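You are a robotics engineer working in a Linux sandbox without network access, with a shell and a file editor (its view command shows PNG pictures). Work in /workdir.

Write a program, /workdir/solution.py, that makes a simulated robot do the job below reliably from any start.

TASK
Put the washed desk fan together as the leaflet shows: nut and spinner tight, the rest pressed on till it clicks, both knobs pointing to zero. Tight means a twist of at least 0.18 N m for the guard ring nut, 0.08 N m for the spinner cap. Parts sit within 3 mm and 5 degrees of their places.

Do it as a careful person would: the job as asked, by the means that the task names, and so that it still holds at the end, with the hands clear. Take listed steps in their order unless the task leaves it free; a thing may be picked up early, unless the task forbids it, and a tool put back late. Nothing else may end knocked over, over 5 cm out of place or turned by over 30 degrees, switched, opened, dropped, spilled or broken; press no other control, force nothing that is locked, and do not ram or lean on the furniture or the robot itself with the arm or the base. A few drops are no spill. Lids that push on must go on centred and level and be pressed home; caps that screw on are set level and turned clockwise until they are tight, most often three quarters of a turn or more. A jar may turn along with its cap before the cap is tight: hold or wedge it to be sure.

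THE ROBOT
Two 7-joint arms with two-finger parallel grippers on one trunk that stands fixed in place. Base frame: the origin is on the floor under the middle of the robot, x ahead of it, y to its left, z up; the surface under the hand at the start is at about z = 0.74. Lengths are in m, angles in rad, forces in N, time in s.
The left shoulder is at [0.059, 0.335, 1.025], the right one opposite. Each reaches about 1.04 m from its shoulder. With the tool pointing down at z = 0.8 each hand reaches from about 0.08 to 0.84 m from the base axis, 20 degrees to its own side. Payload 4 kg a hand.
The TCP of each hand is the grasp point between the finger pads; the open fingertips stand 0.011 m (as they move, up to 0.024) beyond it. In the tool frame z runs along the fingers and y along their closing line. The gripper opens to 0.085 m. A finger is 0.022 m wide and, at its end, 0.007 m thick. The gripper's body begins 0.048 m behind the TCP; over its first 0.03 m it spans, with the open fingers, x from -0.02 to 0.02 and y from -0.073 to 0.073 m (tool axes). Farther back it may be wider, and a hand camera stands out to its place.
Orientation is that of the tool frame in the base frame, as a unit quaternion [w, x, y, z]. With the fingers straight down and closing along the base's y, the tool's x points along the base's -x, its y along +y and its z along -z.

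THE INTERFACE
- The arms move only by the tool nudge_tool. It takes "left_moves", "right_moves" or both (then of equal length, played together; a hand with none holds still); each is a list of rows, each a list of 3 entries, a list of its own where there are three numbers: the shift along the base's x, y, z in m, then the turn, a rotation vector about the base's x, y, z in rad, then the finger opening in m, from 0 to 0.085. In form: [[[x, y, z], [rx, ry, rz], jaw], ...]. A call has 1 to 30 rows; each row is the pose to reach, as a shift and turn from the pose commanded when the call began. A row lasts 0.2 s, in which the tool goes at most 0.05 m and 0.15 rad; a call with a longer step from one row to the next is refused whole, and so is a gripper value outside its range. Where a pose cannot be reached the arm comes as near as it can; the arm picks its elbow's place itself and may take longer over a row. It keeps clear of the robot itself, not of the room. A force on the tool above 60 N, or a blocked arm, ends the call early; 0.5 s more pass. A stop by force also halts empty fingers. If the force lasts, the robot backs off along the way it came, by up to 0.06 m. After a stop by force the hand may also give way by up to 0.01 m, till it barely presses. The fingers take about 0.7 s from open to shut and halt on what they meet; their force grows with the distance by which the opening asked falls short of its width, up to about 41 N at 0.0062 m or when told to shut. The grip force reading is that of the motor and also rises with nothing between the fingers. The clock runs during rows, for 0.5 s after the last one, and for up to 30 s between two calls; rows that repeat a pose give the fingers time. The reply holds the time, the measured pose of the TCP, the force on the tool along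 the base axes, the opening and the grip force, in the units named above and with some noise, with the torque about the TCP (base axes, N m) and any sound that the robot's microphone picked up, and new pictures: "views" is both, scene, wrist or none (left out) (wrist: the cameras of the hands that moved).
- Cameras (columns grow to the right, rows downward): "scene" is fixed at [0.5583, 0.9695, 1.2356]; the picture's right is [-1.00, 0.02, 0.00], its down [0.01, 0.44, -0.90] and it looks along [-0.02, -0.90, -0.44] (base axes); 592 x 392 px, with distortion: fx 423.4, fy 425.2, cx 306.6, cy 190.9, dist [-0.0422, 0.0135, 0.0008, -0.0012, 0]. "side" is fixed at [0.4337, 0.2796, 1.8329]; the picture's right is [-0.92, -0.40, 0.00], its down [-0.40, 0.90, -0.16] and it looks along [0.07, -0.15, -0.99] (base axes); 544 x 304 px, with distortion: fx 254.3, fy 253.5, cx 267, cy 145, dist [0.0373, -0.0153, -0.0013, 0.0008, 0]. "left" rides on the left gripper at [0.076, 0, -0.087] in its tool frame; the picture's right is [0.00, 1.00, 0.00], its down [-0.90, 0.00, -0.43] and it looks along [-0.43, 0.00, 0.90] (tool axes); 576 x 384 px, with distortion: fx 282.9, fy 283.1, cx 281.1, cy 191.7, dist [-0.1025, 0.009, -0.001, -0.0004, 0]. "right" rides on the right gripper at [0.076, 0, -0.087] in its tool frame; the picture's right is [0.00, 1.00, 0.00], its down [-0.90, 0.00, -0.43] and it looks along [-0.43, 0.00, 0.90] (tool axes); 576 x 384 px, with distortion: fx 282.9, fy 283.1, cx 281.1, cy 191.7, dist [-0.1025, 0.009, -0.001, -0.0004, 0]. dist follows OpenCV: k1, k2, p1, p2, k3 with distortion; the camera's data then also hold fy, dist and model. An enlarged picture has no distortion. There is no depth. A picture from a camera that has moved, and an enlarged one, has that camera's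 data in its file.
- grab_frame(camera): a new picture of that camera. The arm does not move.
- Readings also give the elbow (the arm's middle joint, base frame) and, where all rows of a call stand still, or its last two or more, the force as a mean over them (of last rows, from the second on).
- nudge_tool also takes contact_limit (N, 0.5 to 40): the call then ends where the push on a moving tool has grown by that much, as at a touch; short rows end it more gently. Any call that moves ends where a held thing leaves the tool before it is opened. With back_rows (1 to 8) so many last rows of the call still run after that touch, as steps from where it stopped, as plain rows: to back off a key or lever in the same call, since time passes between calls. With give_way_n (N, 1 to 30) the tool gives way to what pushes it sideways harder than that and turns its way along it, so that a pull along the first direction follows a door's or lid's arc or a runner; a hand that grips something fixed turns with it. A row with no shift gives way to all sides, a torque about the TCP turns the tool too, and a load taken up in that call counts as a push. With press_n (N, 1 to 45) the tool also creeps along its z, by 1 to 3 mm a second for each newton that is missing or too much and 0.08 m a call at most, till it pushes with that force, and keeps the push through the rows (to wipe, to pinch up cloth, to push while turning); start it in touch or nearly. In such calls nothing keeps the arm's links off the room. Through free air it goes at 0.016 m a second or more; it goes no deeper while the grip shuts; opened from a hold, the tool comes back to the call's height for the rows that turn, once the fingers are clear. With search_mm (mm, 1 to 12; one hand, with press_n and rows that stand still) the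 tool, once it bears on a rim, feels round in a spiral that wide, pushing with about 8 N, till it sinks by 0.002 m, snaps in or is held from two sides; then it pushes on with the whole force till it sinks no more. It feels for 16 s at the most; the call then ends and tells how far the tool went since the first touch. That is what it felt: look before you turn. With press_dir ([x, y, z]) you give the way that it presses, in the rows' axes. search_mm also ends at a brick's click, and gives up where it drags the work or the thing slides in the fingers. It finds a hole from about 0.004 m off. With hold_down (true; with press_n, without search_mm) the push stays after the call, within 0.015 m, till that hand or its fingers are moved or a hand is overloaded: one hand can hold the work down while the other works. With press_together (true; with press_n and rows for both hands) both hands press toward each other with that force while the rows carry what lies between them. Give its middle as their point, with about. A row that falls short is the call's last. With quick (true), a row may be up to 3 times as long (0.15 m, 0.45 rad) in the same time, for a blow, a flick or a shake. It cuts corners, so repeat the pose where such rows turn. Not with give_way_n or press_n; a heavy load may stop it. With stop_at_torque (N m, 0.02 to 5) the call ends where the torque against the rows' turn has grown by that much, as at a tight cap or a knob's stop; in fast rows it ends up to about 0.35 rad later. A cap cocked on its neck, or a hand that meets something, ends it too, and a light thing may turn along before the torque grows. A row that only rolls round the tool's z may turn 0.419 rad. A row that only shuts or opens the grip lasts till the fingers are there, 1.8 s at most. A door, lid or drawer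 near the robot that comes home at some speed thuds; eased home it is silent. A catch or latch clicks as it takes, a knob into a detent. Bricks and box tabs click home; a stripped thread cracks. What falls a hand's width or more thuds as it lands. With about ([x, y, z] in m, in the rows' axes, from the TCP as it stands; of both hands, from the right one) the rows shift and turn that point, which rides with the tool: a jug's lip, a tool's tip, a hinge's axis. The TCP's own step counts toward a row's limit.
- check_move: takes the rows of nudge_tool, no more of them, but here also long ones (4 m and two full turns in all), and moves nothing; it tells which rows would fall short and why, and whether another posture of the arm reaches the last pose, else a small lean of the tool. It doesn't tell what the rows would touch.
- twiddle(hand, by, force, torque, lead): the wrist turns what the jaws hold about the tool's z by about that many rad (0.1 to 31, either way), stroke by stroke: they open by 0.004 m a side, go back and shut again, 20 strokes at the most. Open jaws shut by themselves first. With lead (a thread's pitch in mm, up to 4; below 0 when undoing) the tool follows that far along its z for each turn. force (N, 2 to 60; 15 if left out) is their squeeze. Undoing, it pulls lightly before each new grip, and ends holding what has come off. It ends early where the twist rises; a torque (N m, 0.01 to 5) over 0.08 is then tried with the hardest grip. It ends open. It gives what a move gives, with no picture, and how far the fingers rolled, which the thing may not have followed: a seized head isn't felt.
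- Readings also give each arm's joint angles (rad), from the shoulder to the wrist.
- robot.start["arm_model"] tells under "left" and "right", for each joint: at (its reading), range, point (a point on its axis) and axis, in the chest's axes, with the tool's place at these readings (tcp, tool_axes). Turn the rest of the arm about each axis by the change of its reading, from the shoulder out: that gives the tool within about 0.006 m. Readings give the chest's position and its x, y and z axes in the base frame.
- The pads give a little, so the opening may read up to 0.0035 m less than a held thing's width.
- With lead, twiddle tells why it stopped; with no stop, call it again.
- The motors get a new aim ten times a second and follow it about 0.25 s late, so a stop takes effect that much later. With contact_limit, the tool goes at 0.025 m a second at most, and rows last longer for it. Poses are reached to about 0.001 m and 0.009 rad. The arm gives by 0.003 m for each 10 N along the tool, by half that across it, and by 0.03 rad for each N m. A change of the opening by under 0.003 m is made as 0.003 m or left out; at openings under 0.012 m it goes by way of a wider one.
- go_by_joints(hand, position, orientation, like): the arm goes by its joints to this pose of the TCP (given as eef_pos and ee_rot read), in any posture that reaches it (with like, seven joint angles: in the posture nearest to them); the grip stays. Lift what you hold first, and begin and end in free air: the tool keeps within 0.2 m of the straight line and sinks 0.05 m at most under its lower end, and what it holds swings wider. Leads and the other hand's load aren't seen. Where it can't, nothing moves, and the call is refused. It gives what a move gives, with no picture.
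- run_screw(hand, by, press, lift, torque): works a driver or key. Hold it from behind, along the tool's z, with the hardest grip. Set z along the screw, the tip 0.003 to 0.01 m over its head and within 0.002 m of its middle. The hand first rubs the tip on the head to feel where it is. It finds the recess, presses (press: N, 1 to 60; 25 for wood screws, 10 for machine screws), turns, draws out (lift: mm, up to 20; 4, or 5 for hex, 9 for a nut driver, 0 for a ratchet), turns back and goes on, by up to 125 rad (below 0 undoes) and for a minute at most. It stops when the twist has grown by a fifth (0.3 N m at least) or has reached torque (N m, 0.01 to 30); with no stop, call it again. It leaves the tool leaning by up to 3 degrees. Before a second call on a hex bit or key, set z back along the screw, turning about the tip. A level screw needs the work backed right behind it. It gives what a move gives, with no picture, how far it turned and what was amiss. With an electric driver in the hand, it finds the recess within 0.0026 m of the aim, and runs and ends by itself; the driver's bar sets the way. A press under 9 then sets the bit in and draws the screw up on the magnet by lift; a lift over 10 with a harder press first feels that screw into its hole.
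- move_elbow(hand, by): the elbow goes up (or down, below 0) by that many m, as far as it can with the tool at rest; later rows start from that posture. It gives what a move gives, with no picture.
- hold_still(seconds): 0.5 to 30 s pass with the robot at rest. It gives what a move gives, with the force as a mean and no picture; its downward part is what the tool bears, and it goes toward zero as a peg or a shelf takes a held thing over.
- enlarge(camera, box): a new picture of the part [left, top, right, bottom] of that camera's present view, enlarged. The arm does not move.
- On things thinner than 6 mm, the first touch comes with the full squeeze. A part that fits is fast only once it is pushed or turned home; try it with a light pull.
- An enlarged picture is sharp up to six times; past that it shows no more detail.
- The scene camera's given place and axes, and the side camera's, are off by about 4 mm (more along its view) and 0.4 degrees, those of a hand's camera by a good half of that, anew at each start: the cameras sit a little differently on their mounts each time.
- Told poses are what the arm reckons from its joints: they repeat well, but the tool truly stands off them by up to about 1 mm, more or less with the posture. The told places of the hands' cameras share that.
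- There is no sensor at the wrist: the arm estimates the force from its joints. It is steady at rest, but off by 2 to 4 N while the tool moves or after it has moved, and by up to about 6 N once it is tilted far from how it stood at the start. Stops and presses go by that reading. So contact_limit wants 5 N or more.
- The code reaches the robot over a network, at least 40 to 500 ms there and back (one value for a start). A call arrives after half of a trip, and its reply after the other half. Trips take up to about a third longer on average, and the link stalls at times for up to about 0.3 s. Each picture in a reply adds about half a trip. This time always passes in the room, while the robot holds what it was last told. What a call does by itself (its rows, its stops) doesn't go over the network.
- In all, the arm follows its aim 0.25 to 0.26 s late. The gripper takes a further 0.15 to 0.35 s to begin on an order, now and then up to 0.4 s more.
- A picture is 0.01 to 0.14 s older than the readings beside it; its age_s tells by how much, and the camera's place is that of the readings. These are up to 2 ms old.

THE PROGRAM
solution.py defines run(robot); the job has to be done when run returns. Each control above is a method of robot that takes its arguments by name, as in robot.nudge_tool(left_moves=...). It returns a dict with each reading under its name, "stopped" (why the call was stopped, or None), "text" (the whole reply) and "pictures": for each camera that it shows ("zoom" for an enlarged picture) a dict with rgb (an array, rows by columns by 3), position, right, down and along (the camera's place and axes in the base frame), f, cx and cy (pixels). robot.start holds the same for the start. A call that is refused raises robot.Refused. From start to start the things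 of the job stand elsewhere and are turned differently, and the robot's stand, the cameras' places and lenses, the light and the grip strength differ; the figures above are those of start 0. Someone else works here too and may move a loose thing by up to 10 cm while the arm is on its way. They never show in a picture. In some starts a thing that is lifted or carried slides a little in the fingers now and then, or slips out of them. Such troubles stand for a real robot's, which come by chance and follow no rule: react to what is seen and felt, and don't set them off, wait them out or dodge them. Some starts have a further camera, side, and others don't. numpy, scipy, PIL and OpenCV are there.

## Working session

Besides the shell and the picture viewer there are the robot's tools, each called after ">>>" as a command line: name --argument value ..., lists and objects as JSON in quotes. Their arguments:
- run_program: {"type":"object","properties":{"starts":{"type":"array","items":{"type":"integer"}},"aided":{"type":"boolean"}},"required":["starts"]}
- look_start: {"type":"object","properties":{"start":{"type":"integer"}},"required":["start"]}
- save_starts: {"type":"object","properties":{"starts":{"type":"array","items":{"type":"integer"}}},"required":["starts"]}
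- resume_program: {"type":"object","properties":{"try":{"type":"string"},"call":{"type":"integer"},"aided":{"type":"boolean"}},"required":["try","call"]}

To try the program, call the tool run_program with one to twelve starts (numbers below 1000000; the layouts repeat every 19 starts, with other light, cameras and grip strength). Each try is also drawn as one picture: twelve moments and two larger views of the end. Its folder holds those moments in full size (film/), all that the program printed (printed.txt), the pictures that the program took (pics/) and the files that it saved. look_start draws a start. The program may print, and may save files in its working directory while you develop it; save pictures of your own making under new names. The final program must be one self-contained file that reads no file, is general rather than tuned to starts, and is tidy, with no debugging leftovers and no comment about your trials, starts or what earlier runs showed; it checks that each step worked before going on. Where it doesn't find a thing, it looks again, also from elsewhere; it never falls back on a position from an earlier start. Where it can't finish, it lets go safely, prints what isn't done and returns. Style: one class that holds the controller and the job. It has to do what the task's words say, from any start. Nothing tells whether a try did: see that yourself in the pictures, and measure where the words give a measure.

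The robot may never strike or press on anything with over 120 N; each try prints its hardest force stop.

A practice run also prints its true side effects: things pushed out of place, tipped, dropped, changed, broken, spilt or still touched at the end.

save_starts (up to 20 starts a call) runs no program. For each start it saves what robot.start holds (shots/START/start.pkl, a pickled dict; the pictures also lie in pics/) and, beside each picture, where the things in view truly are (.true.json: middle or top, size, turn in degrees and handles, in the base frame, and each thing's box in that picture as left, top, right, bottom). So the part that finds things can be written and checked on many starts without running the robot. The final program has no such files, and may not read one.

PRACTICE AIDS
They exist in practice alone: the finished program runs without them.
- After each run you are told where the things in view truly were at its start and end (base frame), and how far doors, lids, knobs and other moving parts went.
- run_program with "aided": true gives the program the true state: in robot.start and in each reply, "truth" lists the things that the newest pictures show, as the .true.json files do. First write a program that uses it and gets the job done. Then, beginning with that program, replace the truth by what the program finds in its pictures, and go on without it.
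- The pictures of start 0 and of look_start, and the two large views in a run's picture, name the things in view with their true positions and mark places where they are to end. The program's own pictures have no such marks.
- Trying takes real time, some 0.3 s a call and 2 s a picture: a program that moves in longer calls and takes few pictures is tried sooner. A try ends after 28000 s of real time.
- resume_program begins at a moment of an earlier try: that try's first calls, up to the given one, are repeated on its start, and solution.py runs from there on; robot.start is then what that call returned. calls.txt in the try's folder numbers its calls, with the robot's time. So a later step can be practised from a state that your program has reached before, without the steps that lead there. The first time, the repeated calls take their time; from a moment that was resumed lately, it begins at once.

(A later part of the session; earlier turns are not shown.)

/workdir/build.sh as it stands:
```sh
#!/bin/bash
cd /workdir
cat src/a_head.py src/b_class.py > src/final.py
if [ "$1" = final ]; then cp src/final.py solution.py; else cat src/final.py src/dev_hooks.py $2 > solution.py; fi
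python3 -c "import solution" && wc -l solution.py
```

```bash
cd /workdir && sed -n 1,440p src/b_class.py
```

```text
class FanAssembler:
    """The controller and the job. A step that goes wrong raises RuntimeError and is tried anew."""

    def __init__(self, robot):
        self.robot, self.readings = robot, robot.start
        self.jaw = dict.fromkeys(SIDE, OPEN)
        self.mount_error = {hand: np.zeros(6) for hand in SIDE}
        self.hold, self.clicked, self.rolled = None, False, 0.
        self.trays, self.bumps, self.uneven, self.strays = [], [], [], {}
        self.sightings = {name: np.zeros(GRID.shape[:2]) for name in (*PARTS, 'speed disc', 'timer disc', 'head')}
        self.axis, self.yaw, self.fan_known = None, 0., False
        self.placed, self.done = [], []

    # Readings

    def call(self, control, **arguments):
        reply = getattr(self.robot, control)(**arguments)
        if 'left_eef_pos' in reply:
            self.readings = reply
        self.clicked |= any('heard' in line and 'snap' in line for line in reply['text'].splitlines())
        return reply

    def tcp(self, hand):
        return np.array(self.readings[hand + '_eef_pos'])

    def axes(self, hand):
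        return Rotation.from_quat(np.roll(self.readings[hand + '_ee_rot'], -1)).as_matrix()

    def gap(self, hand):
        return self.readings[hand + '_finger_gap']

    def force(self, hand):
        return np.array(self.readings[hand + '_force'])

    def bearing(self, hand):
        """The hand's bearing, counted on past a half turn as the last joint is wound."""
        rough = heading(hand, self.tcp(hand)) - SIDE[hand] * self.readings[hand + '_joint angles'][6]
        return rough + wrap(bearing_of(self.axes(hand)) - rough)

    def contorted(self, hand):
        """Whether the elbow or the wrist has swung out of the arm's upright plane."""
        return max(map(abs, self.readings[hand + '_joint angles'][2:5:2])) > .5

    def holding(self, hand):
        return self.hold is not None and self.hold.hand == hand

    # Moving

    def nudge(self, hand, steps, **options):
        """Play (shift, turn) steps; tell whether they were stopped, and notice a part that is lost."""
        rows = [[list(map(float, shift)), list(map(float, turn)), float(self.jaw[hand])] for shift, turn in steps]
        stopped = self.call('nudge_tool', **{hand + '_moves': rows}, **options)['stopped']
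        if self.holding(hand) and ('left the tool' in (stopped or '') or self.gap(hand) < self.hold.gap * .6):
            lost, self.hold = self.hold, None
            self.strays[lost.name] = self.tcp(hand) + self.axes(hand) @ lost.top
            raise RuntimeError(f'the {lost.name} slipped out of the fingers')
        return stopped

    def shift(self, hand, step, turn=0.):
        """Move the arm's aim a little, turn it about the upright, and let the force settle."""
        return self.nudge(hand, [(step * share, turn * share * UP) for share in (.5, 1, 1, 1)])

    def grip(self, hand, opening):
        self.jaw[hand] = opening
        self.nudge(hand, [(np.zeros(3), np.zeros(3))])

    def glide(self, hand, point, axes=None, touch=None, pace=.04):
        """Go straight to a pose. With touch, a push of that force ends the move and True is returned."""
        start, first = self.tcp(hand), self.bearing(hand)
        axes = self.axes(hand) if axes is None else axes
        roll = heading(hand, point) + twist_of(hand, point, axes) - first
        if abs(wrap(roll)) < .2:
            roll = wrap(roll)
        own = about_z(-first) @ self.axes(hand)
        swing = turn_of(about_z(-first - roll) @ axes @ own.T)
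        count = int(max(np.linalg.norm(point - start) / pace, np.hypot(np.linalg.norm(swing), roll) / .135)) + 1
        poses = [(start + (point - start) * share, about_z(first + roll * share) @ spin(swing * share) @ own)
                 for share in (*np.linspace(0, 1, count + 1), 1, 1)]
        for k in range(0, count + 2, 22):
            steps = [(spot - poses[k][0], turn_of(turned @ poses[k][1].T)) for spot, turned in poses[k + 1:k + 23]]
            stopped = self.nudge(hand, steps, **({'contact_limit': touch} if touch else {}))
            if stopped and not touch:
                raise RuntimeError(f'the {hand} hand was stopped: {stopped}')
            if stopped:
                return True
        return False

    def rise(self, hand, by):
        self.glide(hand, within_reach(hand, self.tcp(hand) + by * UP, self.axes(hand)), pace=.025)

    def withdraw(self, hand):
        """Open the empty fingers a little and draw them back along their length."""
        self.grip(hand, min(OPEN, self.gap(hand) + .012))
        axes = self.axes(hand)
        self.glide(hand, within_reach(hand, self.tcp(hand) - .1 * axes[:, 2], axes), pace=.025)

    def body(self, hand):
        """Points of the hand and of what it holds, in the tool frame."""
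        points = hand_points(self.gap(hand), self.gap(hand))
        if self.holding(hand):
            part = PARTS[self.hold.name]
            rim = spokes(24) * part.radius - part.height * UP
            points = np.vstack([points, self.hold.top + rim @ self.hold.level])
        return points

    def travel(self, hand, point, axes):
        """Go up, over and down to a pose, or as near as the arm reaches, clear of all that is known."""
        start, before, first = self.tcp(hand), self.axes(hand), self.bearing(hand)
        point = within_reach(hand, point, axes)
        roll = heading(hand, point) + twist_of(hand, point, axes) - first
        body, posts = self.body(hand), self.obstacles()
        least = max(start[2], point[2])
        for height in np.arange(least, max(least + .01, 1.2), .02):
            near = within_reach(hand, np.r_[start[:2], height], before)
            far = within_reach(hand, np.r_[point[:2], height], axes)
            if all(clearance(near + (far - near) * share + body @ (about_z(roll * turn) @ end).T, posts) > .012
                   for share in np.linspace(0, 1, 15) for turn, end in ((share, before), (share - 1, axes))):
                break
        if height > start[2] + .005:
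            self.glide(hand, near)
        if height > point[2] + .005:
            self.glide(hand, far, axes)
        for _ in range(3):
            self.glide(hand, point, axes)
            if np.linalg.norm(self.tcp(hand) - point) < .01 and np.linalg.norm(self.axes(hand) - axes) < .1:
                return
        raise RuntimeError(f'the {hand} arm does not reach where it should')

    def park(self, hand):
        """Bring the hand to its side of the table; the arm is straightened out even if it sticks on the way."""
        spot = np.array([.42, .45 * SIDE[hand], 1.08])
        axes = attitude(heading(hand, spot), .2)
        try:
            if np.linalg.norm(self.tcp(hand) - spot) > .025:
                self.travel(hand, spot, axes)
        finally:
            if self.contorted(hand) and self.tcp(hand)[2] > 1.05:
                with suppress(self.robot.Refused):
                    self.call('go_by_joints', hand=hand, position=spot.tolist(), like=[0, .3, 0, 1.5, 0, 1.2, 0],
                              orientation=np.roll(Rotation.from_matrix(axes).as_quat(), 1).tolist())

    def take_turn(self, hand):
        """Get the other hand out of the way."""
        self.park(OTHER[hand])
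        if self.contorted(hand):
            self.park(hand)

    # What stands where

    def place(self, name):
        return self.axis + about_z(self.yaw)[:2, :2] @ PINS.get(name, (0, 0))

    def height_of(self, name):
        return PARTS[name].seat if name in self.done else PARTS[name].rest

    def fan_top(self):
        return max([SHAFT_TOP] + [PARTS[name].rest for name in self.placed])

    def approach(self, name):
        """The height of a part's top at which it comes in over its place."""
        return (PARTS[name].entry if name in PINS else self.fan_top() + PARTS[name].height) + .016

    def floor(self, spot):
        if self.fan_known and inside(spot, PLATE, self.axis, self.yaw, -.01):
            return PLATE_TOP
        return TRAY_FLOOR if any(inside(spot, (-TRAY_HALF, TRAY_HALF), *tray) for tray in self.trays) else TABLE

    def far_edge(self):
        """How far ahead the trays reach; the leaflet stands a little beyond."""
        return max((centre[0] for centre, _ in self.trays), default=.7) + TRAY_HALF[0]

    def motor_posts(self):
        """The motor, its shaft and the two arms of its yoke."""
        yoke = self.axis + np.outer([-.043, .043], about_z(self.yaw)[:2, 0])
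        return np.vstack([posts_at(self.axis, .034, .87, MOTOR_BOTTOM),
                          posts_at(self.axis, .014, SHAFT_TOP, MOTOR_BOTTOM), posts_at(yoke, .015, .87)])

    def fan_posts(self, skip=None, hollow=False):
        """The fan as it stands; its rear guard is solid, or hollow for work inside it."""
        posts = [self.motor_posts()]
        for name in set(self.placed) - {skip}:
            part = PARTS[name]
            if name == 'rear guard' and hollow:
                posts += [posts_at(self.axis, part.radius, part.rest - part.height, HEAD_BOTTOM),
                          posts_at(self.axis + spokes(72)[:, :2] * part.offset, .004, part.rest, HEAD_BOTTOM)]
            else:
                posts.append(posts_at(self.place(name), part.radius, part.rest, 0 if name in PINS else HEAD_BOTTOM))
        return np.vstack(posts)

    def part_posts(self, skip=None):
        posts = [np.zeros((0, 5))]
        for name, part in PARTS.items():
            spot, score = peak(self.sightings[name])
            if name != skip and name not in self.placed and score > .3:
                posts.append(posts_at(spot, part.radius + .003, TRAY_FLOOR + part.height))
        return np.vstack(posts)

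    def table_posts(self, skip=None):
        rims = [posts_at(rectangle((-TRAY_HALF, TRAY_HALF), *tray), .006, TRAY_RIM) for tray in self.trays]
        return np.vstack([self.part_posts(skip), *rims, *self.bumps])

    def obstacles(self, skip=None, hollow=False):
        if not self.fan_known:
            return np.vstack([self.table_posts(skip), posts_at((.6, 0), .4, SHAFT_TOP)])
        plate = posts_at(rectangle(PLATE, self.axis, self.yaw), .004, PLATE_TOP)
        return np.vstack([self.table_posts(skip), self.fan_posts(hollow=hollow), plate])

    # Looking

    def close_up(self, hand, point, size):
        """An enlarged picture, size across, about a point."""
        x, y, depth = ((point - self.tcp(hand)) @ self.axes(hand) - CAMERA) @ CAMERA_AXES
        half = np.clip(size / depth * 283 / 2, 32, 190) * np.array([1.5, 1])
        middle = np.clip(np.array([x, y]) * 283 / depth + [281, 192], half + 1, [575, 383] - half)
        box = [int(edge) for edge in (*(middle - half), *(middle + half))]
        return remount(self.call('enlarge', camera=hand, box=box)['pictures']['zoom'], self.mount_error[hand])

    def measure(self, hand, outline, point, span=.008):
        """Fit an outline near a point in a new picture; None if it is not there.

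        Its top is told for the point's height, and its centre for the height that its size shows.
        """
        size = 2 * (max(radius for profile in outline for radius, _ in profile) / 1000 + span) + .006
        pic = self.close_up(hand, point, size)
        centre, share = fit_outline(pic, outline, point, span)
        if share < (.45 if len(outline) > 2 else .55):
            return None
        ray = centre - pic['position']
        return SimpleNamespace(top=centre + ray * (point - centre)[2] / ray[2], centre=centre, pic=pic)

    def hover(self, hand, point, axes, height, back=.015, aside=0.):
        """Bring the camera over a point, so that the point's height hardly affects where it shows."""
        shift = about_z(bearing_of(axes)) @ [max(back, -.4 * lean_of(axes)), aside, 0] - axes @ CAMERA
        body, posts = self.body(hand) @ axes.T, self.obstacles()
        for level in np.arange(height, 1.15, .01):
            spot = within_reach(hand, np.r_[point[:2] + shift[:2], level], axes)
            if clearance(spot + body, posts) > .015:
                break
        self.travel(hand, spot, axes)

    def scan(self, hand):
        """Take a wide picture and note what shows in it; what was there and does not show fades."""
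        pic = remount(self.call('grab_frame', camera=hand)['pictures'][hand], self.mount_error[hand])
        view = plan_view(pic)
        kept = 1 - .4 * cv2.erode(view(.76)[1], np.ones((15, 15)))
        for name, old in self.sightings.items():
            if name not in self.placed and (name != 'head' or 'rear guard' in self.placed):
                self.sightings[name] = np.maximum(old * kept, likeness(view, name) * self.plausible(name))
        return pic

    def expect(self, name, spot):
        """Note where a thing is to be looked for first."""
        self.sightings[name] = .5 * (apart(GRID, spot) < CELL)

    def plausible(self, name):
        """Weights against the pictures on the leaflet behind the trays, and the base's own colours."""
        weights = 1 - .5 * ramp(GRID[..., 0] - self.far_edge(), .03, .07)
        if name in PARTS and self.fan_known:
            weights *= 1 - inside(GRID, PLATE, self.axis, self.yaw, .005)
        return weights

    def survey(self, ahead=.54):
        """Look over the whole table from above."""
        pics = []
        for hand, stations in (('right', (-.36, -.18, 0.)), ('left', (.38, .16))):
            self.take_turn(hand)
            self.jaw[hand] = OPEN
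            for station in stations:
                self.travel(hand, np.array([ahead, station, 1.1]), attitude(SIDE[hand] * np.pi / 2, .2))
                pics.append(self.scan(hand))
        if len(self.trays) < 2:
            self.trays = max(self.trays, find_trays(pics), key=len)
        return pics

    def candidates(self, name):
        """Look closer at each spot where a thing may be, surveying anew when none is left.

        Yields the hand that hovers there and the spot, until the caller has what it wants.
        """
        for ahead in (None, .46, .6):
            if ahead:
                self.survey(ahead)
            for _ in range(4):
                spot, score = peak(self.sightings[name] * self.plausible(name))
                if score < .25:
                    break
                hand = nearer_hand(spot)
                self.take_turn(hand)
                self.jaw[hand] = OPEN
                height = .98 if name in PARTS else 1.06
                self.hover(hand, spot, attitude(heading(hand, spot), .2), height, back=0)
                self.scan(hand)
                found, score = peak(self.sightings[name] * self.plausible(name))
                if apart(found, spot) < .04:
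                    yield hand, found
                    self.sightings[name][apart(GRID, found) < .025] = 0
        raise RuntimeError(f'the {name} was not found')

    def locate(self, name):
        """Find a loose part; returns the hand that saw it, its top and, for a knob, its pointer."""
        part = PARTS[name]
        for hand, spot in self.candidates(name):
            seen = self.measure(hand, part.outline, np.r_[spot, self.floor(spot) + part.height], .012)
            pointer = pointer_angle(seen.pic, seen.top) if seen and name in PINS else 0.
            if seen and pointer is not None:
                return hand, seen.top, pointer

    def see_dials(self, hand, speed):
        """Take the base's place from its dials, as discs or with their knobs on, if both show."""
        timer, score = peak(self.sightings['timer disc'] * (abs(apart(GRID, speed) - .08) < .008))
        if score < .15:
            return False
        self.set_base(speed, timer)
        self.hover(hand, (speed + timer) / 2, self.axes(hand), 1., back=0)
        dials = []
        for name in PINS:
            outline, height = (SET_KNOB, PARTS[name].seat) if name in self.placed else (DISC, PLATE_TOP)
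            dials.append(self.measure(hand, outline, np.r_[self.place(name), height], .012))
        if not all(dials) or abs(apart(dials[0].top, dials[1].top) - .08) > .003:
            return False
        self.set_base(dials[0].top, dials[1].top)
        return True

    def see_head(self, hand, spot):
        """Take the motor's axis from what is on top of it, if that shows."""
        outline, height = self.summit()
        seen = self.measure(hand, outline, np.r_[spot, height], .012)
        if seen:
            self.axis = seen.top[:2]
        return bool(seen)

    def set_base(self, speed, timer):
        self.yaw = direction(timer - speed)
        self.axis = (speed + timer)[:2] / 2 - about_z(self.yaw)[:2, :2] @ np.mean(list(PINS.values()), 0)

    def summit(self):
        """The outline to be seen on top of the motor's axis, and its height."""
        for name in self.placed[::-1]:
            if name not in (*PINS, 'rear guard'):
                return PARTS[name].outline, self.height_of(name)
        return BOSS, BOSS_TOP

    def find_fan(self):
        """Find the fan by its two dials or, once the rear guard hides them, by its head."""
        self.fan_known = False
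        for hand, spot in self.candidates('head' if 'rear guard' in self.placed else 'speed disc'):
            self.fan_known = (self.see_head if 'rear guard' in self.placed else self.see_dials)(hand, spot)
            if self.fan_known:
                return

    def calibrate(self, names):
        """Work out how a camera sits on its hand, from views of one part from both sides."""
        name = min(names, key=lambda name: min(
            apart(peak(self.sightings[name])[0], shoulder) for shoulder in SHOULDER.values()))
        hand, top, _ = self.locate(name)
        views = []
        for twist, height, back, aside in ((1.5, .85, .02, 0), (1.5, .85, .09, 0), (1.5, 1., .02, .1),
                                           (-1.5, 1., .02, .1), (-1.5, .85, .09, 0), (-1.5, .85, .02, 0)):
            self.hover(hand, top, attitude(heading(hand, top) + twist), height, back, aside * np.sign(twist))
            seen = self.measure(hand, PARTS[name].outline, top, .014)
            if seen:
                views.append((seen.pic, project(seen.pic, seen.top)))

        def residuals(values):
            centre = np.r_[values[6:], top[2]]
            misses = [(project(remount(pic, values[:6]), centre) - pixel) / pixels_per_metre(pic, centre)
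                      for pic, pixel in views]
            return np.r_[np.ravel(misses) / .0002, values[:6] / .004]

        best = least_squares(residuals, np.r_[np.zeros(6), top[:2]], x_scale=.001)
        if len(views) < 5 or abs(best.fun).max() > 5:
            raise RuntimeError(f'the views of the {name} disagree')
        self.mount_error[hand] += best.x[:6]

    # Taking and putting down

    def placing(self, name, hold):
        """The easiest attitude in which to bring a part, held so, to its place, and its strain."""
        part, spot, options = PARTS[name], self.place(name), []
        for angle in [self.yaw + np.pi / 2 - hold.pointer] if name in PINS else np.arange(-3., 3., .25):
            axes = about_z(angle) @ hold.level
            cost = strain(hold.hand, np.r_[spot, self.approach(name)] - axes @ hold.top, axes)
            if name in PINS and cost < np.inf:
                low = np.r_[spot, part.seat] - axes @ hold.top
                room = clearance(low + hand_points(part.width + .012, part.width) @ axes.T, self.fan_posts())
                cost += 200 * max(0, .025 - room) if room > .012 else np.inf
            options.append((cost, axes))
        return min(options, key=lambda option: option[0])

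    def plan_grasp(self, hold, grip, top, leans, demerit):
        """Complete a hold with the best attitude of the tool, and with where the top then lies in it.

        Next to a tray's rim the grip may be shallower. demerit rates a hold for what is to follow.
        """
        posts, body = self.obstacles(hold.name, top[2] > HEAD_BOTTOM), hand_points(grip.width + .012, grip.width)
        rims, posts, best = posts[posts[:, 3] == TRAY_RIM], posts[posts[:, 3] != TRAY_RIM], (np.inf, None)
        depths = {grip.depth, min(grip.depth, max(.006, top[2] - TRAY_RIM - .0001))}
        sides = (1, -1) if grip.offset else (0,)
        for lean, depth, side, bearing in product(leans, depths, sides, np.arange(60) * np.pi / 30):
            behind, over = stand_off(grip.width, depth, lean)
            point, axes = top + about_z(bearing) @ [-behind, side * grip.offset, over], attitude(bearing, lean)
            cost = max(strain(hold.hand, point + way, axes) for way in (0, 1.2 * way_in(axes)))
            cost += 12 * abs(lean) + 3 * (lean < 0) + 8 * (1 - depth / grip.depth)
            if cost >= best[0]:
                continue
            points = point + body @ axes.T
            way = np.outer(np.arange(0, .6, .1) if slanted(axes) else 0, way_in(axes)) + .003 * UP
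            at_start = clearance(points + way_in(axes), posts)
            room = min(at_start, *(clearance(points + step, posts, slanted(axes)) for step in way))
            to_rim = apart(points[points[:, 2] < TRAY_RIM, None], rims).min(initial=1)
            cost += 800 * max(0, .005 - room) + 20 * (room < 0) + 600 * max(0, .009 - to_rim)
            if cost < best[0] and at_start > 0:
                option = SimpleNamespace(**vars(hold), level=axes, top=(top - point) @ axes)
                best = min(best, (cost + demerit(option), option), key=lambda entry: entry[0])
        if best[1] is None:
            raise RuntimeError(f'the {hold.name} is out of reach')
        return best[1]

    def descend(self, hand, point, axes, touch=10):
        """Come down on a pose in short steps, each of which corrects the last one's error."""
        for over in (.006, .003, 0):
            if self.glide(hand, point + over * UP, axes, touch):
                return True
        return False

    def grasp(self, hold, grip, top):
        """Close the fingers on a part as planned, note how it lies in them, and lift it."""
        hand, axes = hold.hand, hold.level
        point = top - axes @ hold.top
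        self.jaw[hand] = grip.width + .012
        self.travel(hand, point + way_in(axes), axes)
        blocked = self.descend(hand, point, axes) and self.tcp(hand)[2] > point[2] + .005
        if not blocked:
            self.grip(hand, 0.)
        if blocked or self.gap(hand) > grip.width + .0028:
            tips = self.tcp(hand) + tip_length(self.gap(hand)) * axes[:, 2]
            self.bumps.append(posts_at(tips + np.outer([-1, 1], axes[:, 1]) * (self.gap(hand) / 2 + .004),
                                       .008, tips[2]))
            raise RuntimeError(f'the fingers met something beside the {hold.name}')
```

```bash
cd /workdir && sed -n 441,931p src/b_class.py
```

```text
        self.confirm(hold, grip.width)
        hold.level = self.axes(hand)
        hold.top[[0, 2]] = ((top - self.tcp(hand)) @ hold.level)[[0, 2]]
        self.glide(hand, self.tcp(hand) + way_in(axes), pace=.02)

    def confirm(self, hold, width):
        """Count a part as held if the shut fingers stand at its width."""
        hold.gap = self.gap(hold.hand)
        if not max(width - .0045, .001) < hold.gap < width + .0035:
            raise RuntimeError(f'the fingers did not close on the {hold.name}')
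        self.hold, self.clicked, self.rolled = hold, False, 0.
        self.sightings[hold.name][:] = 0
        self.strays.pop(hold.name, None)

    def pick(self, name):
        """Take a part that stands upright on the table, in a way that suits its place."""
        part = PARTS[name]
        self.strays[name] = np.r_[peak(self.sightings[name])[0], TABLE]
        hand, top, pointer = self.locate(name)
        hold = self.plan_grasp(SimpleNamespace(name=name, hand=hand, pointer=pointer, pointers=[pointer]),
                               part, top, (*LEANS, -.15), lambda hold: min(self.placing(name, hold)[0], 12))
        del self.strays[name]
        self.jaw[hand] = part.width + .012
        self.hover(hand, top, hold.level, max(.84, top[2] + .07))
        seen = self.measure(hand, part.outline, top)
        if not seen or apart(seen.top, top) > .004:
            raise RuntimeError(f'the {name} is no longer where it was seen')
        self.grasp(hold, part, seen.top)
        self.check_hold()

    def check_hold(self):
        """See how the held part lies in the fingers, and follow it if it has slid down."""
        hold, part = self.hold, PARTS[self.hold.name]
        tcp, axes = self.tcp(hold.hand), self.axes(hold.hand)
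        top = tcp + axes @ hold.top
        seen = self.measure(hold.hand, part.outline, top)
        if not seen:
            raise RuntimeError(f'the {hold.name} does not lie in the fingers as it should')
        eye = seen.pic['position']
        slide = (eye - top)[2] * (apart(top, eye) / apart(seen.top, eye) - 1)
        if slide > .0035:
            hold.top = hold.top - slide * UP @ axes
        pointer = pointer_angle(seen.pic, seen.top) if hold.name in PINS else None
        if pointer is not None:
            hold.pointers.append(pointer + bearing_of(hold.level) - bearing_of(axes))
            hold.pointer += np.median(wrap(np.array(hold.pointers) - hold.pointer))

    def release(self, hand):
        self.hold = None
        self.grip(hand, min(OPEN, self.gap(hand) + .012))
        self.rise(hand, .04)

    def put_down(self):
        """Set the held part down on a free spot of a tray. A leaning hand stays twisted to the side it is on."""
        hold, part, hand = self.hold, PARTS[self.hold.name], self.hold.hand
        body, posts, options = self.body(hand), self.obstacles(hold.name), []
        fitter, taken = nearer_hand(self.place(hold.name)), np.vstack([posts, *self.uneven])
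        side = np.copysign(1.5, twist_of(hand, self.tcp(hand), self.axes(hand)))
        for spot, twist in product(GRID[::10, ::10].reshape(-1, 2), (0, side, -side)):
            if self.floor(spot) == TRAY_FLOOR:
                axes = about_z(heading(hand, spot) + twist - bearing_of(hold.level)) @ hold.level
                point = np.r_[spot, TRAY_FLOOR + part.height] - axes @ hold.top
                cost = (strain(hand, point + .06 * UP, axes) + 4 * abs(lean_of(axes) * (twist - side))
                        + 3 * (nearer_hand(spot) != fitter)
                        + 200 * max(0, part.radius + .035 - clearance(np.r_[spot, 0][None], taken))
                        + 800 * max(0, .008 - clearance(point + body @ axes.T, posts)))
                options.append((cost + 10 * abs(apart(spot, self.axis) - .22), spot, point, axes))
        cost, spot, point, axes = min(options, key=lambda option: option[0], default=[np.inf] * 4)
        if cost == np.inf:
            raise RuntimeError(f'there is no room to put the {hold.name} down')
        self.travel(hand, point + .05 * UP, axes)
        self.glide(hand, point - .002 * UP, axes, touch=8)
        self.strays[hold.name] = np.r_[spot, TRAY_FLOOR]
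        self.release(hand)

    def shift_base(self):
        """Move the bare base to where both arms can work over it, if it does not stand so."""
        def excess(spot):
            near, far = sorted(apart(spot, shoulder) for shoulder in SHOULDER.values())
            pins = max(apart(self.place(name) + spot - self.axis,
                             SHOULDER[nearer_hand(peak(self.sightings[name])[0])]) for name in PINS)
            return 3 * max(0, near - .645) + max(0, far - .68) + 2 * max(0, pins - .69)

        def free(spot):
            edge = rectangle(PLATE, spot, self.yaw)
            return edge[:, 0].min() > front and clearance(np.c_[edge, np.full(len(edge), TABLE)], posts) > .006

        if excess(self.axis) < .03 or not self.trays:
            return
        posts = self.table_posts() * [1, 1, 1, 2, 1]
        front = min(centre[0] for centre, _ in self.trays) - TRAY_HALF[0] - .02
        goals = sorted((self.axis + shift for shift in product(np.arange(-.2, .01, .01), np.arange(-.1, .11, .01))),
                       key=lambda spot: excess(spot) + .05 * apart(spot, self.axis))
        goal = next((spot for spot in goals if all(
            free(spot + (self.axis - spot) * share) for share in (0, .2, .4, .6))), self.axis)
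        if excess(goal) > excess(self.axis) - .02:
            return
        hand, boss = nearer_hand(self.axis), np.r_[self.axis, BOSS_TOP]
        axes = attitude(heading(hand, boss), .3)
        self.take_turn(hand)
        self.jaw[hand] = .05
        self.hover(hand, boss, axes, .97)
        seen = self.measure(hand, BOSS, boss)
        if not seen:
            raise RuntimeError('the base is no longer where it was seen')
        point = seen.top - .006 * UP - .014 * axes[:, 2]
        self.glide(hand, within_reach(hand, point + .075 * UP, axes), axes)
        if self.descend(hand, point, axes):
            raise RuntimeError('the fingers met something on the way to the base')
        self.grip(hand, 0.)
        if abs(self.gap(hand) - .0265) > .003:
            raise RuntimeError('the fingers did not close on the base')
        end = point + np.r_[goal - self.axis, 0]
        self.glide(hand, point + .012 * UP, axes, pace=.004)
        self.glide(hand, end + .012 * UP, axes, pace=.012)
        self.glide(hand, end - .002 * UP, axes, pace=.003)
        self.axis = goal
        self.grip(hand, .05)
        self.rise(hand, .08)
        self.expect('speed disc', self.place('speed knob'))
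        self.find_fan()

    # Fetching a part that has fallen

    def look_round(self, point, height, back, size=None):
        """Pictures of a point from three sides: wide ones or, with a size, enlarged ones."""
        hand, pics = nearer_hand(point), []
        self.take_turn(hand)
        self.jaw[hand] = OPEN
        for twist in np.copysign(2.1, twist_of(hand, self.tcp(hand), self.axes(hand))) * np.array([1, 0, -1]):
            self.hover(hand, point, attitude(heading(hand, point) + twist, .1), height, back)
            pics.append(self.close_up(hand, point, size) if size else self.scan(hand))
        return pics

    def examine(self, name, guess):
        """Fit a part's shape near a point; returns how well it fits, its middle and the way its top faces.

        A picture in which the motor hides it speaks neither for nor against the fit.
        """
        part = PARTS[name]
        pics = self.look_round(guess, guess[2] + .08 + part.radius, .1, 2 * part.radius + .045)
        middle, up, shares = find_pose(pics, part.shape, guess)
        low = middle[2] < HEAD_BOTTOM
        hidden = [low and clearance(np.linspace(middle, pic['position']), self.motor_posts(), True) < 0 for pic in pics]
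        floor = PLATE_TOP if inside(middle, PLATE, self.axis, self.yaw) else self.floor(middle)
        buried = middle[2] < floor + .002 or (low and clearance(middle[None], self.fan_posts(), True) < 0)
        share = 0 if buried else np.where(hidden, .5, shares).mean()
        return share, middle, -up if name == 'ring nut' and up[2] < 0 else up

    def search(self, name):
        """Look for a stray part; returns its middle and the way its top faces, or None."""
        part, spot = PARTS[name], self.strays[name]
        weights = (1 - .3 * ramp(apart(GRID, spot), .05, .3)) * self.plausible(None)
        on_head = apart(GRID, self.axis) < (.045 if name in PINS else .09)
        weights = weights * ((LEVELS < HEAD_BOTTOM)[:, None, None] | on_head)
        for post in self.part_posts(name):
            weights[:, apart(GRID, post) < post[2] + .005] *= .5
        for ahead in (None, .54, .44):
            pics = self.survey(ahead) if ahead else self.look_round(spot, 1.1, .11)
            scores, best = stray_likeness(pics, part) * weights, (0,)
            for _ in range(3):
                if scores.max() < .1 or best[0] > .68:
                    break
                level, row, column = np.unravel_index(scores.argmax(), scores.shape)
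                guess = np.r_[GRID[row, column], max(LEVELS[level] - .005, TABLE + .8 * part.height)]
                best = max(best, self.examine(name, guess), key=lambda fit: fit[0])
                tried = (abs(LEVELS - LEVELS[level]) < .035)[:, None, None] & (apart(GRID, guess) < .015)
                scores[tried] = weights[tried] = 0
            if best[0] > .54:
                return best[1:]
        return None

    def fetch(self, name, middle, up):
        """Take up a part however it lies, and stand it upright on a tray."""
        part, hand = PARTS[name], nearer_hand(middle)
        grip = SimpleNamespace(**{**vars(part), **(part.flipped if up[2] < -.6 else {})})
        top = middle + np.copysign(part.height / 2 - grip.depth / 2, up[2]) * up + grip.depth / 2 * UP
        if abs(up[2]) < .6:
            grip.depth, top = .016, middle + .008 * UP

        def demerit(hold):
            camera = top + hold.level @ (CAMERA - hold.top)
            return (200 * (hold.level[:, 1] @ up) ** 2 + 60 * max(0, camera[0] - self.far_edge())
                    + 8 * (.6 < abs(lean_of(hold.level, up)) < 1.5))

        leans = (*LEANS, -.3, -.6) + ((.75, -.85, 1.05) if PLATE_TOP < middle[2] < MOTOR_BOTTOM else ())
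        hold = self.plan_grasp(SimpleNamespace(name=name, hand=hand), grip, top, leans, demerit)
        self.take_turn(hand)
        self.uneven.append(posts_at(middle, part.radius, TABLE))
        self.grasp(hold, grip, top)
        own_top = hold.top + (middle + part.height / 2 * up - top) @ hold.level * [1, 0, 1]
        lean = lean_of(hold.level, up)
        if abs(lean) > 1.3:
            self.hand_over(own_top, lean)
        else:
            hold.top, hold.level = own_top, attitude(0, np.clip(lean, -.6, .6))
        self.put_down()

    def hand_over(self, top, lean):
        """Turn the held part's top toward the other hand, which takes it as from above.

        The top is given in the tool frame, with the lean at which the part would stand upright.
        """
        old, part, giver, taker = self.hold, PARTS[self.hold.name], self.hold.hand, OTHER[self.hold.hand]
        meeting, slant, toward = np.array([.48, 0, 1.14]), 1.48, 1 if np.sin(lean) > .3 else -1
        bearing = -SIDE[giver] * toward * np.pi / 2
        offering = attitude(bearing, lean - toward * slant)
        taking = spin([SIDE[giver] * slant, 0, 0]) @ attitude(0)
        new = SimpleNamespace(name=old.name, hand=taker, level=attitude(0),
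                              top=(tip_length(part.width) - part.depth) * UP)
        self.park(taker)
        self.travel(giver, meeting + [0, .15 * SIDE[giver], -.02], attitude(bearing))
        for _ in range(2):
            self.glide(giver, meeting - offering @ top, offering)
        self.jaw[taker] = part.width + .018
        point = meeting - taking @ new.top
        self.glide(taker, point - .07 * taking[:, 2], taking)
        for short in (.02, 0):
            if self.glide(taker, point - short * taking[:, 2], taking, touch=10):
                break
        try:
            self.grip(taker, 0.)
            self.confirm(new, part.width)
            self.grip(giver, old.gap + .018)
        finally:
            self.withdraw(giver if self.holding(taker) else taker)
        self.park(giver)

    def retrieve(self, name):
        """Look for a stray part, and bring it to where the work can go on with it."""
        part, pose = PARTS[name], self.search(name)
        in_basket = not pose or (apart(pose[0], self.axis) < .08 and HEAD_BOTTOM < pose[0][2] < .912)
        if name == 'spinner' and 'rotor' in self.done and in_basket:
            return self.take_off('rotor')
        if not pose:
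            raise RuntimeError(f'the {name} is nowhere to be seen')
        middle, up = pose
        top, distance = middle[2] + part.height / 2, apart(middle, self.axis)
        if up[2] > .997 and name not in PINS and distance < .003 and top < part.rest + .003:
            self.placed.append(name)
        elif up[2] > .99 and distance > .14 and top < min(self.floor(middle), TRAY_FLOOR) + part.height + .0025:
            self.expect(name, middle)
        else:
            return self.fetch(name, middle, up)
        del self.strays[name]

    def take_off(self, name):
        """Lift a part that lies loosely on the fan off it again."""
        self.placed.remove(name)
        self.done.remove(name)
        self.strays[name] = np.r_[self.axis, PARTS[name].seat - PARTS[name].height / 2]
        self.fetch(name, self.strays[name], UP)

    # Fitting the parts

    def sight_place(self, name):
        """With the part in hand, look past it at where it goes."""
        hold, part = self.hold, PARTS[name]
        cost, axes = self.placing(name, hold)
        if cost == np.inf:
            raise RuntimeError(f'the {name} cannot be brought to its place as it is held')
        outline, height = (DISC, PLATE_TOP) if name in PINS else self.summit()
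        target, axes = np.r_[self.place(name), height], attitude(bearing_of(axes), max(0, lean_of(axes)))
        level = self.approach(name) + .002 - (axes @ hold.top)[2]
        back = .015 + axes[2, 0] / axes[2, 2] * (level + (axes @ CAMERA)[2] - height)
        self.hover(hold.hand, target, axes, level, back, part.aside * SIDE[hold.hand])
        seen = self.measure(hold.hand, outline, target)
        if not seen or (name in PINS and apart(seen.top, target) > .003):
            raise RuntimeError('the fan is no longer where it was seen')
        self.axis = self.axis + (seen.top - target)[:2]

    def insert(self, name):
        """Lower the held part onto its mate until it rests there."""
        hold, part, hand = self.hold, PARTS[name], self.hold.hand

        def pose(height):
            axes = self.placing(name, hold)[1]
            return np.r_[self.place(name), height] - axes @ hold.top, axes

        def proud():
            return (self.tcp(hand) + self.axes(hand) @ hold.top)[2] - part.rest

        self.travel(hand, *pose(self.approach(name)))
        if self.glide(hand, *pose(part.entry + .012), touch=10):
            raise RuntimeError(f'the {name} met something over its place')
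        self.check_hold()
        if self.descend(hand, *pose(part.entry + .002)):
            raise RuntimeError(f'the {name} met something over its place')
        self.glide(hand, *pose(part.rest - .003), touch=7)
        if proud() > part.entry - part.rest - .002:
            self.nudge(hand, [(np.zeros(3), np.zeros(3))] * 4, press_n=10, search_mm=3, press_dir=[0, 0, -1])
            self.axis = self.axis + (self.tcp(hand) + self.axes(hand) @ hold.top)[:2] - self.place(name)
        if proud() > max(part.entry - part.rest - .002, .003):
            raise RuntimeError(f'the {name} did not go onto its place')

    def bear_down(self, hand, force):
        """Push down step by step, giving way to the side, until it clicks or the force is reached.

        Returns the point that the arm then aims at, which lies beyond the tool.
        """
        aim = start = self.tcp(hand)
        while not self.clicked and self.force(hand)[2] < force and aim[2] > start[2] - .06:
            step = self.force(hand) * [.0003, .0003, 0] - UP * (.003 if self.force(hand)[2] < force - 4 else .0015)
            if self.shift(hand, step):
                return self.tcp(hand)
            aim = aim + step
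        return aim

    def inspect(self, hand, name, axes=None):
        """Look down on a part that was put on the fan; fails if it is not on its place."""
        top = np.r_[self.place(name), self.height_of(name)]
        self.hover(hand, top, self.axes(hand) if axes is None else axes, max(top[2] + .05 + PARTS[name].radius, .96))
        seen = self.measure(hand, SET_KNOB if name in PINS else PARTS[name].outline, top)
        if not seen or apart(seen.top, top) > .006:
            if not self.clicked:
                self.placed.remove(name)
                self.strays[name] = top
            raise RuntimeError(f'the {name} does not show on its place')
        return seen

    def over(self, name):
        """The hand and attitude, as upright as may be, with which to work on a placed part.

        Over a knob the hand leans, as an edge of the fingertips presses it without turning it.
        """
        part, options = PARTS[name], []
        for hand, lean, bearing in product(SIDE, LEANS[1:3] if name in PINS else LEANS[:3], np.arange(-3., 3.2, .1)):
            axes, top = attitude(bearing, lean), np.r_[self.place(name), part.seat]
            cost = strain(hand, top + .035 * UP, axes) + 30 * lean
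            if name in PINS and cost < np.inf:
                points = top + .01 * UP + hand_points(part.width + .012, part.width) @ axes.T
                cost += 400 * max(0, .025 - clearance(points, self.fan_posts(name)))
            options.append((cost + 2 * (apart(self.tcp(hand), top) > .2), hand, axes))
        return min(options, key=lambda option: option[0])[1:]

    def press(self, name):
        """Press a part home with the shut fingertips."""
        hand, axes = self.over(name)
        self.take_turn(hand)
        self.jaw[hand] = 0.
        self.inspect(hand, name, axes)
        corner = axes @ [-.011 * (axes[2, 0] > .05), 0, tip_length(0)]
        point = np.r_[self.place(name), PARTS[name].seat] - corner
        self.glide(hand, within_reach(hand, np.r_[point[:2], self.tcp(hand)[2]], axes), axes)
        self.glide(hand, point - .006 * UP, axes, touch=8)
        aim = self.bear_down(hand, 52)
        self.shift(hand, self.tcp(hand) - aim)
        self.rise(hand, .04)
        if not self.clicked:
            raise RuntimeError(f'the {name} did not click')

    def screw(self, name):
        """Run a threaded part down, taking aim anew every two turns, and tighten it.

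        The turning is measured out to the thread's end, lest the base be spun round with the part.
        """
        part, (hand, axes) = PARTS[name], self.over(name)
        thread = (part.rest - part.seat) / PITCH * 2 * np.pi
        self.take_turn(hand)
        for _ in range(7):
            self.jaw[hand] = part.width + .012
            top = self.inspect(hand, name, axes).centre
            self.axis = top[:2]
            tips = np.clip(top[2], part.seat + .001, part.rest) - part.height + .003
            self.glide(hand, within_reach(hand, np.r_[self.axis, self.tcp(hand)[2]], axes), axes)
            if self.descend(hand, np.r_[self.axis, tips + tip_length(part.width)], axes):
                raise RuntimeError(f'the fingers met something beside the {name}')
            reply = self.call('twiddle', hand=hand, by=float(np.clip(thread - self.rolled, .8, 11)),
                              force=15, lead=1000 * PITCH, torque=part.torque)
            self.rolled += reply['fingers rolled']
            self.jaw[hand] = self.gap(hand)
            home = self.rolled > thread - 2 or (reply['fingers rolled'] < .5 and top[2] < part.seat + .0025)
            tight = home and (self.tighten(hand, axes) if name == 'ring nut' else 'twist' in (reply['stopped'] or ''))
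            self.rise(hand, .04)
            if tight:
                return
        raise RuntimeError(f'the {name} does not get tight on its seat')

    def tighten(self, hand, axes):
        """Give the nut its last turn while bearing down, which holds the base; tell whether it got tight."""
        nut = PARTS['ring nut']
        self.glide(hand, np.r_[self.tcp(hand)[:2], nut.seat - .009 + tip_length(nut.width)], axes)
        self.grip(hand, 0.)
        aim, twists, tight = self.bear_down(hand, 11), [], False
        while len(twists) < 10 and not tight:
            self.shift(hand, np.zeros(3), -.05)
            twists.append(self.readings[hand + '_wrist_torque'][2])
            tight = len(twists) >= 3 and np.mean(twists[-3:]) > .34
        self.shift(hand, self.tcp(hand) - aim)
        self.grip(hand, nut.width + .012)
        return tight

    def pointer_error(self, seen):
        pointer = pointer_angle(seen.pic, seen.top)
        return 0. if pointer is None else wrap(pointer - self.yaw - np.pi / 2)

    def point_to_zero(self, name):
        """Check the pointer of a knob that is still loose on its pin, and turn it to zero if it is off."""
        part, (hand, axes) = PARTS[name], self.over(name)
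        self.take_turn(hand)
        for _ in range(4):
            self.jaw[hand] = part.width + .012
            seen = self.inspect(hand, name, axes)
            error = self.pointer_error(seen)
            if abs(error) < .04:
                return
            self.glide(hand, within_reach(hand, np.r_[seen.top[:2], self.tcp(hand)[2]], axes), axes)
            if self.descend(hand, seen.top - (tip_length(part.width) - .011) * axes[:, 2], axes):
                raise RuntimeError(f'the fingers met something beside the {name}')
            self.grip(hand, 0.)
            self.shift(hand, np.zeros(3), np.clip(-error, -.25, .25))
            self.release(hand)
        raise RuntimeError(f'the {name} does not stay at zero')

    def fit(self, name):
        """Bring one part to its place and make it fast."""
        if name not in self.placed:
            self.pick(name)
            self.sight_place(name)
            self.insert(name)
            self.placed.append(name)
            self.release(self.hold.hand)
        if name in PINS and not self.clicked:
            self.point_to_zero(name)
        if PARTS[name].fix == 'press' and not self.clicked:
            self.press(name)
        if PARTS[name].fix == 'screw':
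            self.screw(name)
        seen = self.inspect(min(SIDE, key=lambda hand: apart(self.tcp(hand), self.axis)), name)
        if name in PINS and abs(self.pointer_error(seen)) > np.radians(5):
            raise RuntimeError(f'the {name} is fast, but does not point to zero')
        self.axis = self.axis + seen.top[:2] - self.place(name)
        self.done.append(name)

    def missing(self):
        return [name for name in PARTS if name not in self.done]

    def assemble(self):
        for name in self.missing():
            self.fit(name)

    def let_go(self):
        """Bring the hands clear, and put down what is held."""
        for hand in SIDE:
            if self.tcp(hand)[2] < 1.02 and self.holding(hand):
                self.rise(hand, .06)
            elif self.tcp(hand)[2] < 1.02:
                self.withdraw(hand)
        if self.hold:
            self.take_turn(self.hold.hand)
            self.put_down()

    def recover(self):
        self.let_go()
        for _ in range(6):
            if not self.strays:
                return self.find_fan()
            self.retrieve(list(self.strays)[-1])
        raise RuntimeError('a part keeps lying wrong')

    def attempt(self, step, *arguments):
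        for tries in range(10):
            try:
                if tries:
                    self.recover()
                return step(*arguments)
            except (RuntimeError, self.robot.Refused) as trouble:
                print(f'Trouble: {trouble}.')
        raise RuntimeError('too much went wrong')

    def run(self):
        try:
            self.attempt(self.survey)
            self.attempt(self.find_fan)
            self.attempt(self.calibrate, ('ring nut', 'rear guard'))
            self.attempt(self.calibrate, ('rotor', 'front guard'))
            self.attempt(self.find_fan)
            self.attempt(self.shift_base)
            self.attempt(self.assemble)
        except RuntimeError as trouble:
            print(f'Giving up: {trouble}.')
        for step in (self.let_go, partial(self.park, 'left'), partial(self.park, 'right')):
            try:
                step()
            except (RuntimeError, self.robot.Refused) as trouble:
                print(f'Trouble: {trouble}.')
        print('Not done: ' + ', '.join(self.missing()) + '.' if self.missing() else 'The fan is assembled.')


def run(robot):
    FanAssembler(robot).run()
```

```bash
cd /workdir && ls runs | tail -20 && ./build.sh x dev/x_under.py && cat dev/inject.py | head -60 && cat dev/x_drops.py
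```

```text
034_start96
034_start97
034_start98
034_start99
035_start91
035_start94
035_start95
036_start94
037_start91
037_start92
037_start98
037_start99
038_start102
038_start91
038_start92
038_start97
039_start100
039_start102
039_start96
039_start97
1636 solution.py

# ---- drop injection (practice only) ----
def _nudge(s, hand, steps, **options):
    plan = getattr(s, 'drop', None)
    if plan and s.holding(hand) and s.hold.name == plan[0]:
        top = s.tcp(hand) + s.axes(hand) @ s.hold.top; goal = s.place(plan[0])
        allsteps = [(np.zeros(3), np.zeros(3))] + list(steps)
        def at(u):
            k = min(int(u), len(steps) - 1); f = u - k
            return tuple(allsteps[k][j] * (1 - f) + allsteps[k + 1][j] * f for j in (0, 1))
        for u in np.arange(0, len(steps) + .01, .05):
            sh, tu = at(u); p = s.tcp(hand) + sh + spin(tu) @ s.axes(hand) @ s.hold.top
            if apart(p, goal) <= plan[1] + .002 and (plan[1] > 0 or p[2] < plan[3]):
                s.drop = None; wide = s.gap(hand) + .008; k = int(u)
                if plan[2]: k = max(0, k - 2); seq = [(x, 0.) for x in steps[:k]] + [(x, wide) for x in (list(steps[k:]) + [steps[-1]] * 5)[:5]]
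                else: seq = [(x, 0.) for x in steps[:k]] + [((sh, tu), 0.)] + [((sh, tu), wide)] * 4
                s.call('nudge_tool', **{hand + '_moves': [[list(map(float, x[0])), list(map(float, x[1])), float(j)] for x, j in seq[:30]]})
                _log(s, 'DROPPED', plan, 'at', p)
                name, s.hold = s.hold.name, s.hold
                s.hold.gap = 1.
                return FanAssembler.nudge(s, hand, [(.02 * UP, np.zeros(3))])
    return FanAssembler.nudge(s, hand, steps, **options)
Dev.nudge = _nudge
def _plan(s, rng, name):
    d = [0., 0., rng.uniform(0, .02), rng.uniform(0, .07), rng.uniform(0, .07), rng.uniform(.05, .2), rng.uniform(.05, .2)][rng.integers(7)]
    return (name, d, bool(rng.integers(2)) and d > .05, rng.uniform(PARTS[name].entry + .013, s.approach(name) + .001))
def _rng(robot): return np.random.default_rng(int(abs(robot.start['pictures']['scene']['position'][0]) * 1e4) + int(robot.start['pictures']['scene']['rgb'].sum() % 1000))
def run(robot):
    s = _CUR[0] = Dev(robot); rng = _rng(robot); seen = set(); t0 = _time.process_time(); fit0, screw0, pick0 = s.fit, s.screw, s.pick
    def screw(name):
        if name in SCREW: screw0(name)
    def pick(name):
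        pick0(name)
        if name in PINS and rng.random() < P_TURN:
            e = rng.choice([-1, 1]) * rng.uniform(.07, .2); _log(s, 'INJECT pointer', e); s.hold.pointer += e; s.hold.pointers = [s.hold.pointer] * 4
    def fit(name):
        s.drop = None
        if name not in seen:
            seen.add(name); u = rng.random()
            if u < P_DROP.get(name, P_DROP['*']): s.drop = _plan(s, rng, name)
            elif rng.random() < P_FLIP.get(name, 0):
                hand, top, _ = s.locate(name); _log(s, 'INJECT flip', name)
                flipped = PARTS[name].flipped; PARTS[name].flipped = {}
                try: s.fetch(name, top - PARTS[name].height / 2 * UP, -UP)
                finally: PARTS[name].flipped = flipped
                raise RuntimeError('flipped ' + name)
        return fit0(name)
    s.fit, s.screw, s.pick = fit, screw, pick
    try: s.run()
    except BaseException: _LOG.append(_tb.format_exc()); print(_tb.format_exc()[-500:])
    finally:
        _log(s, 'cpu %.0f' % (_time.process_time() - t0)); open('log.txt', 'w').write('\n'.join(_LOG) + '\n'); _pk.dump(_REC, open('rec.pkl', 'wb'))
```

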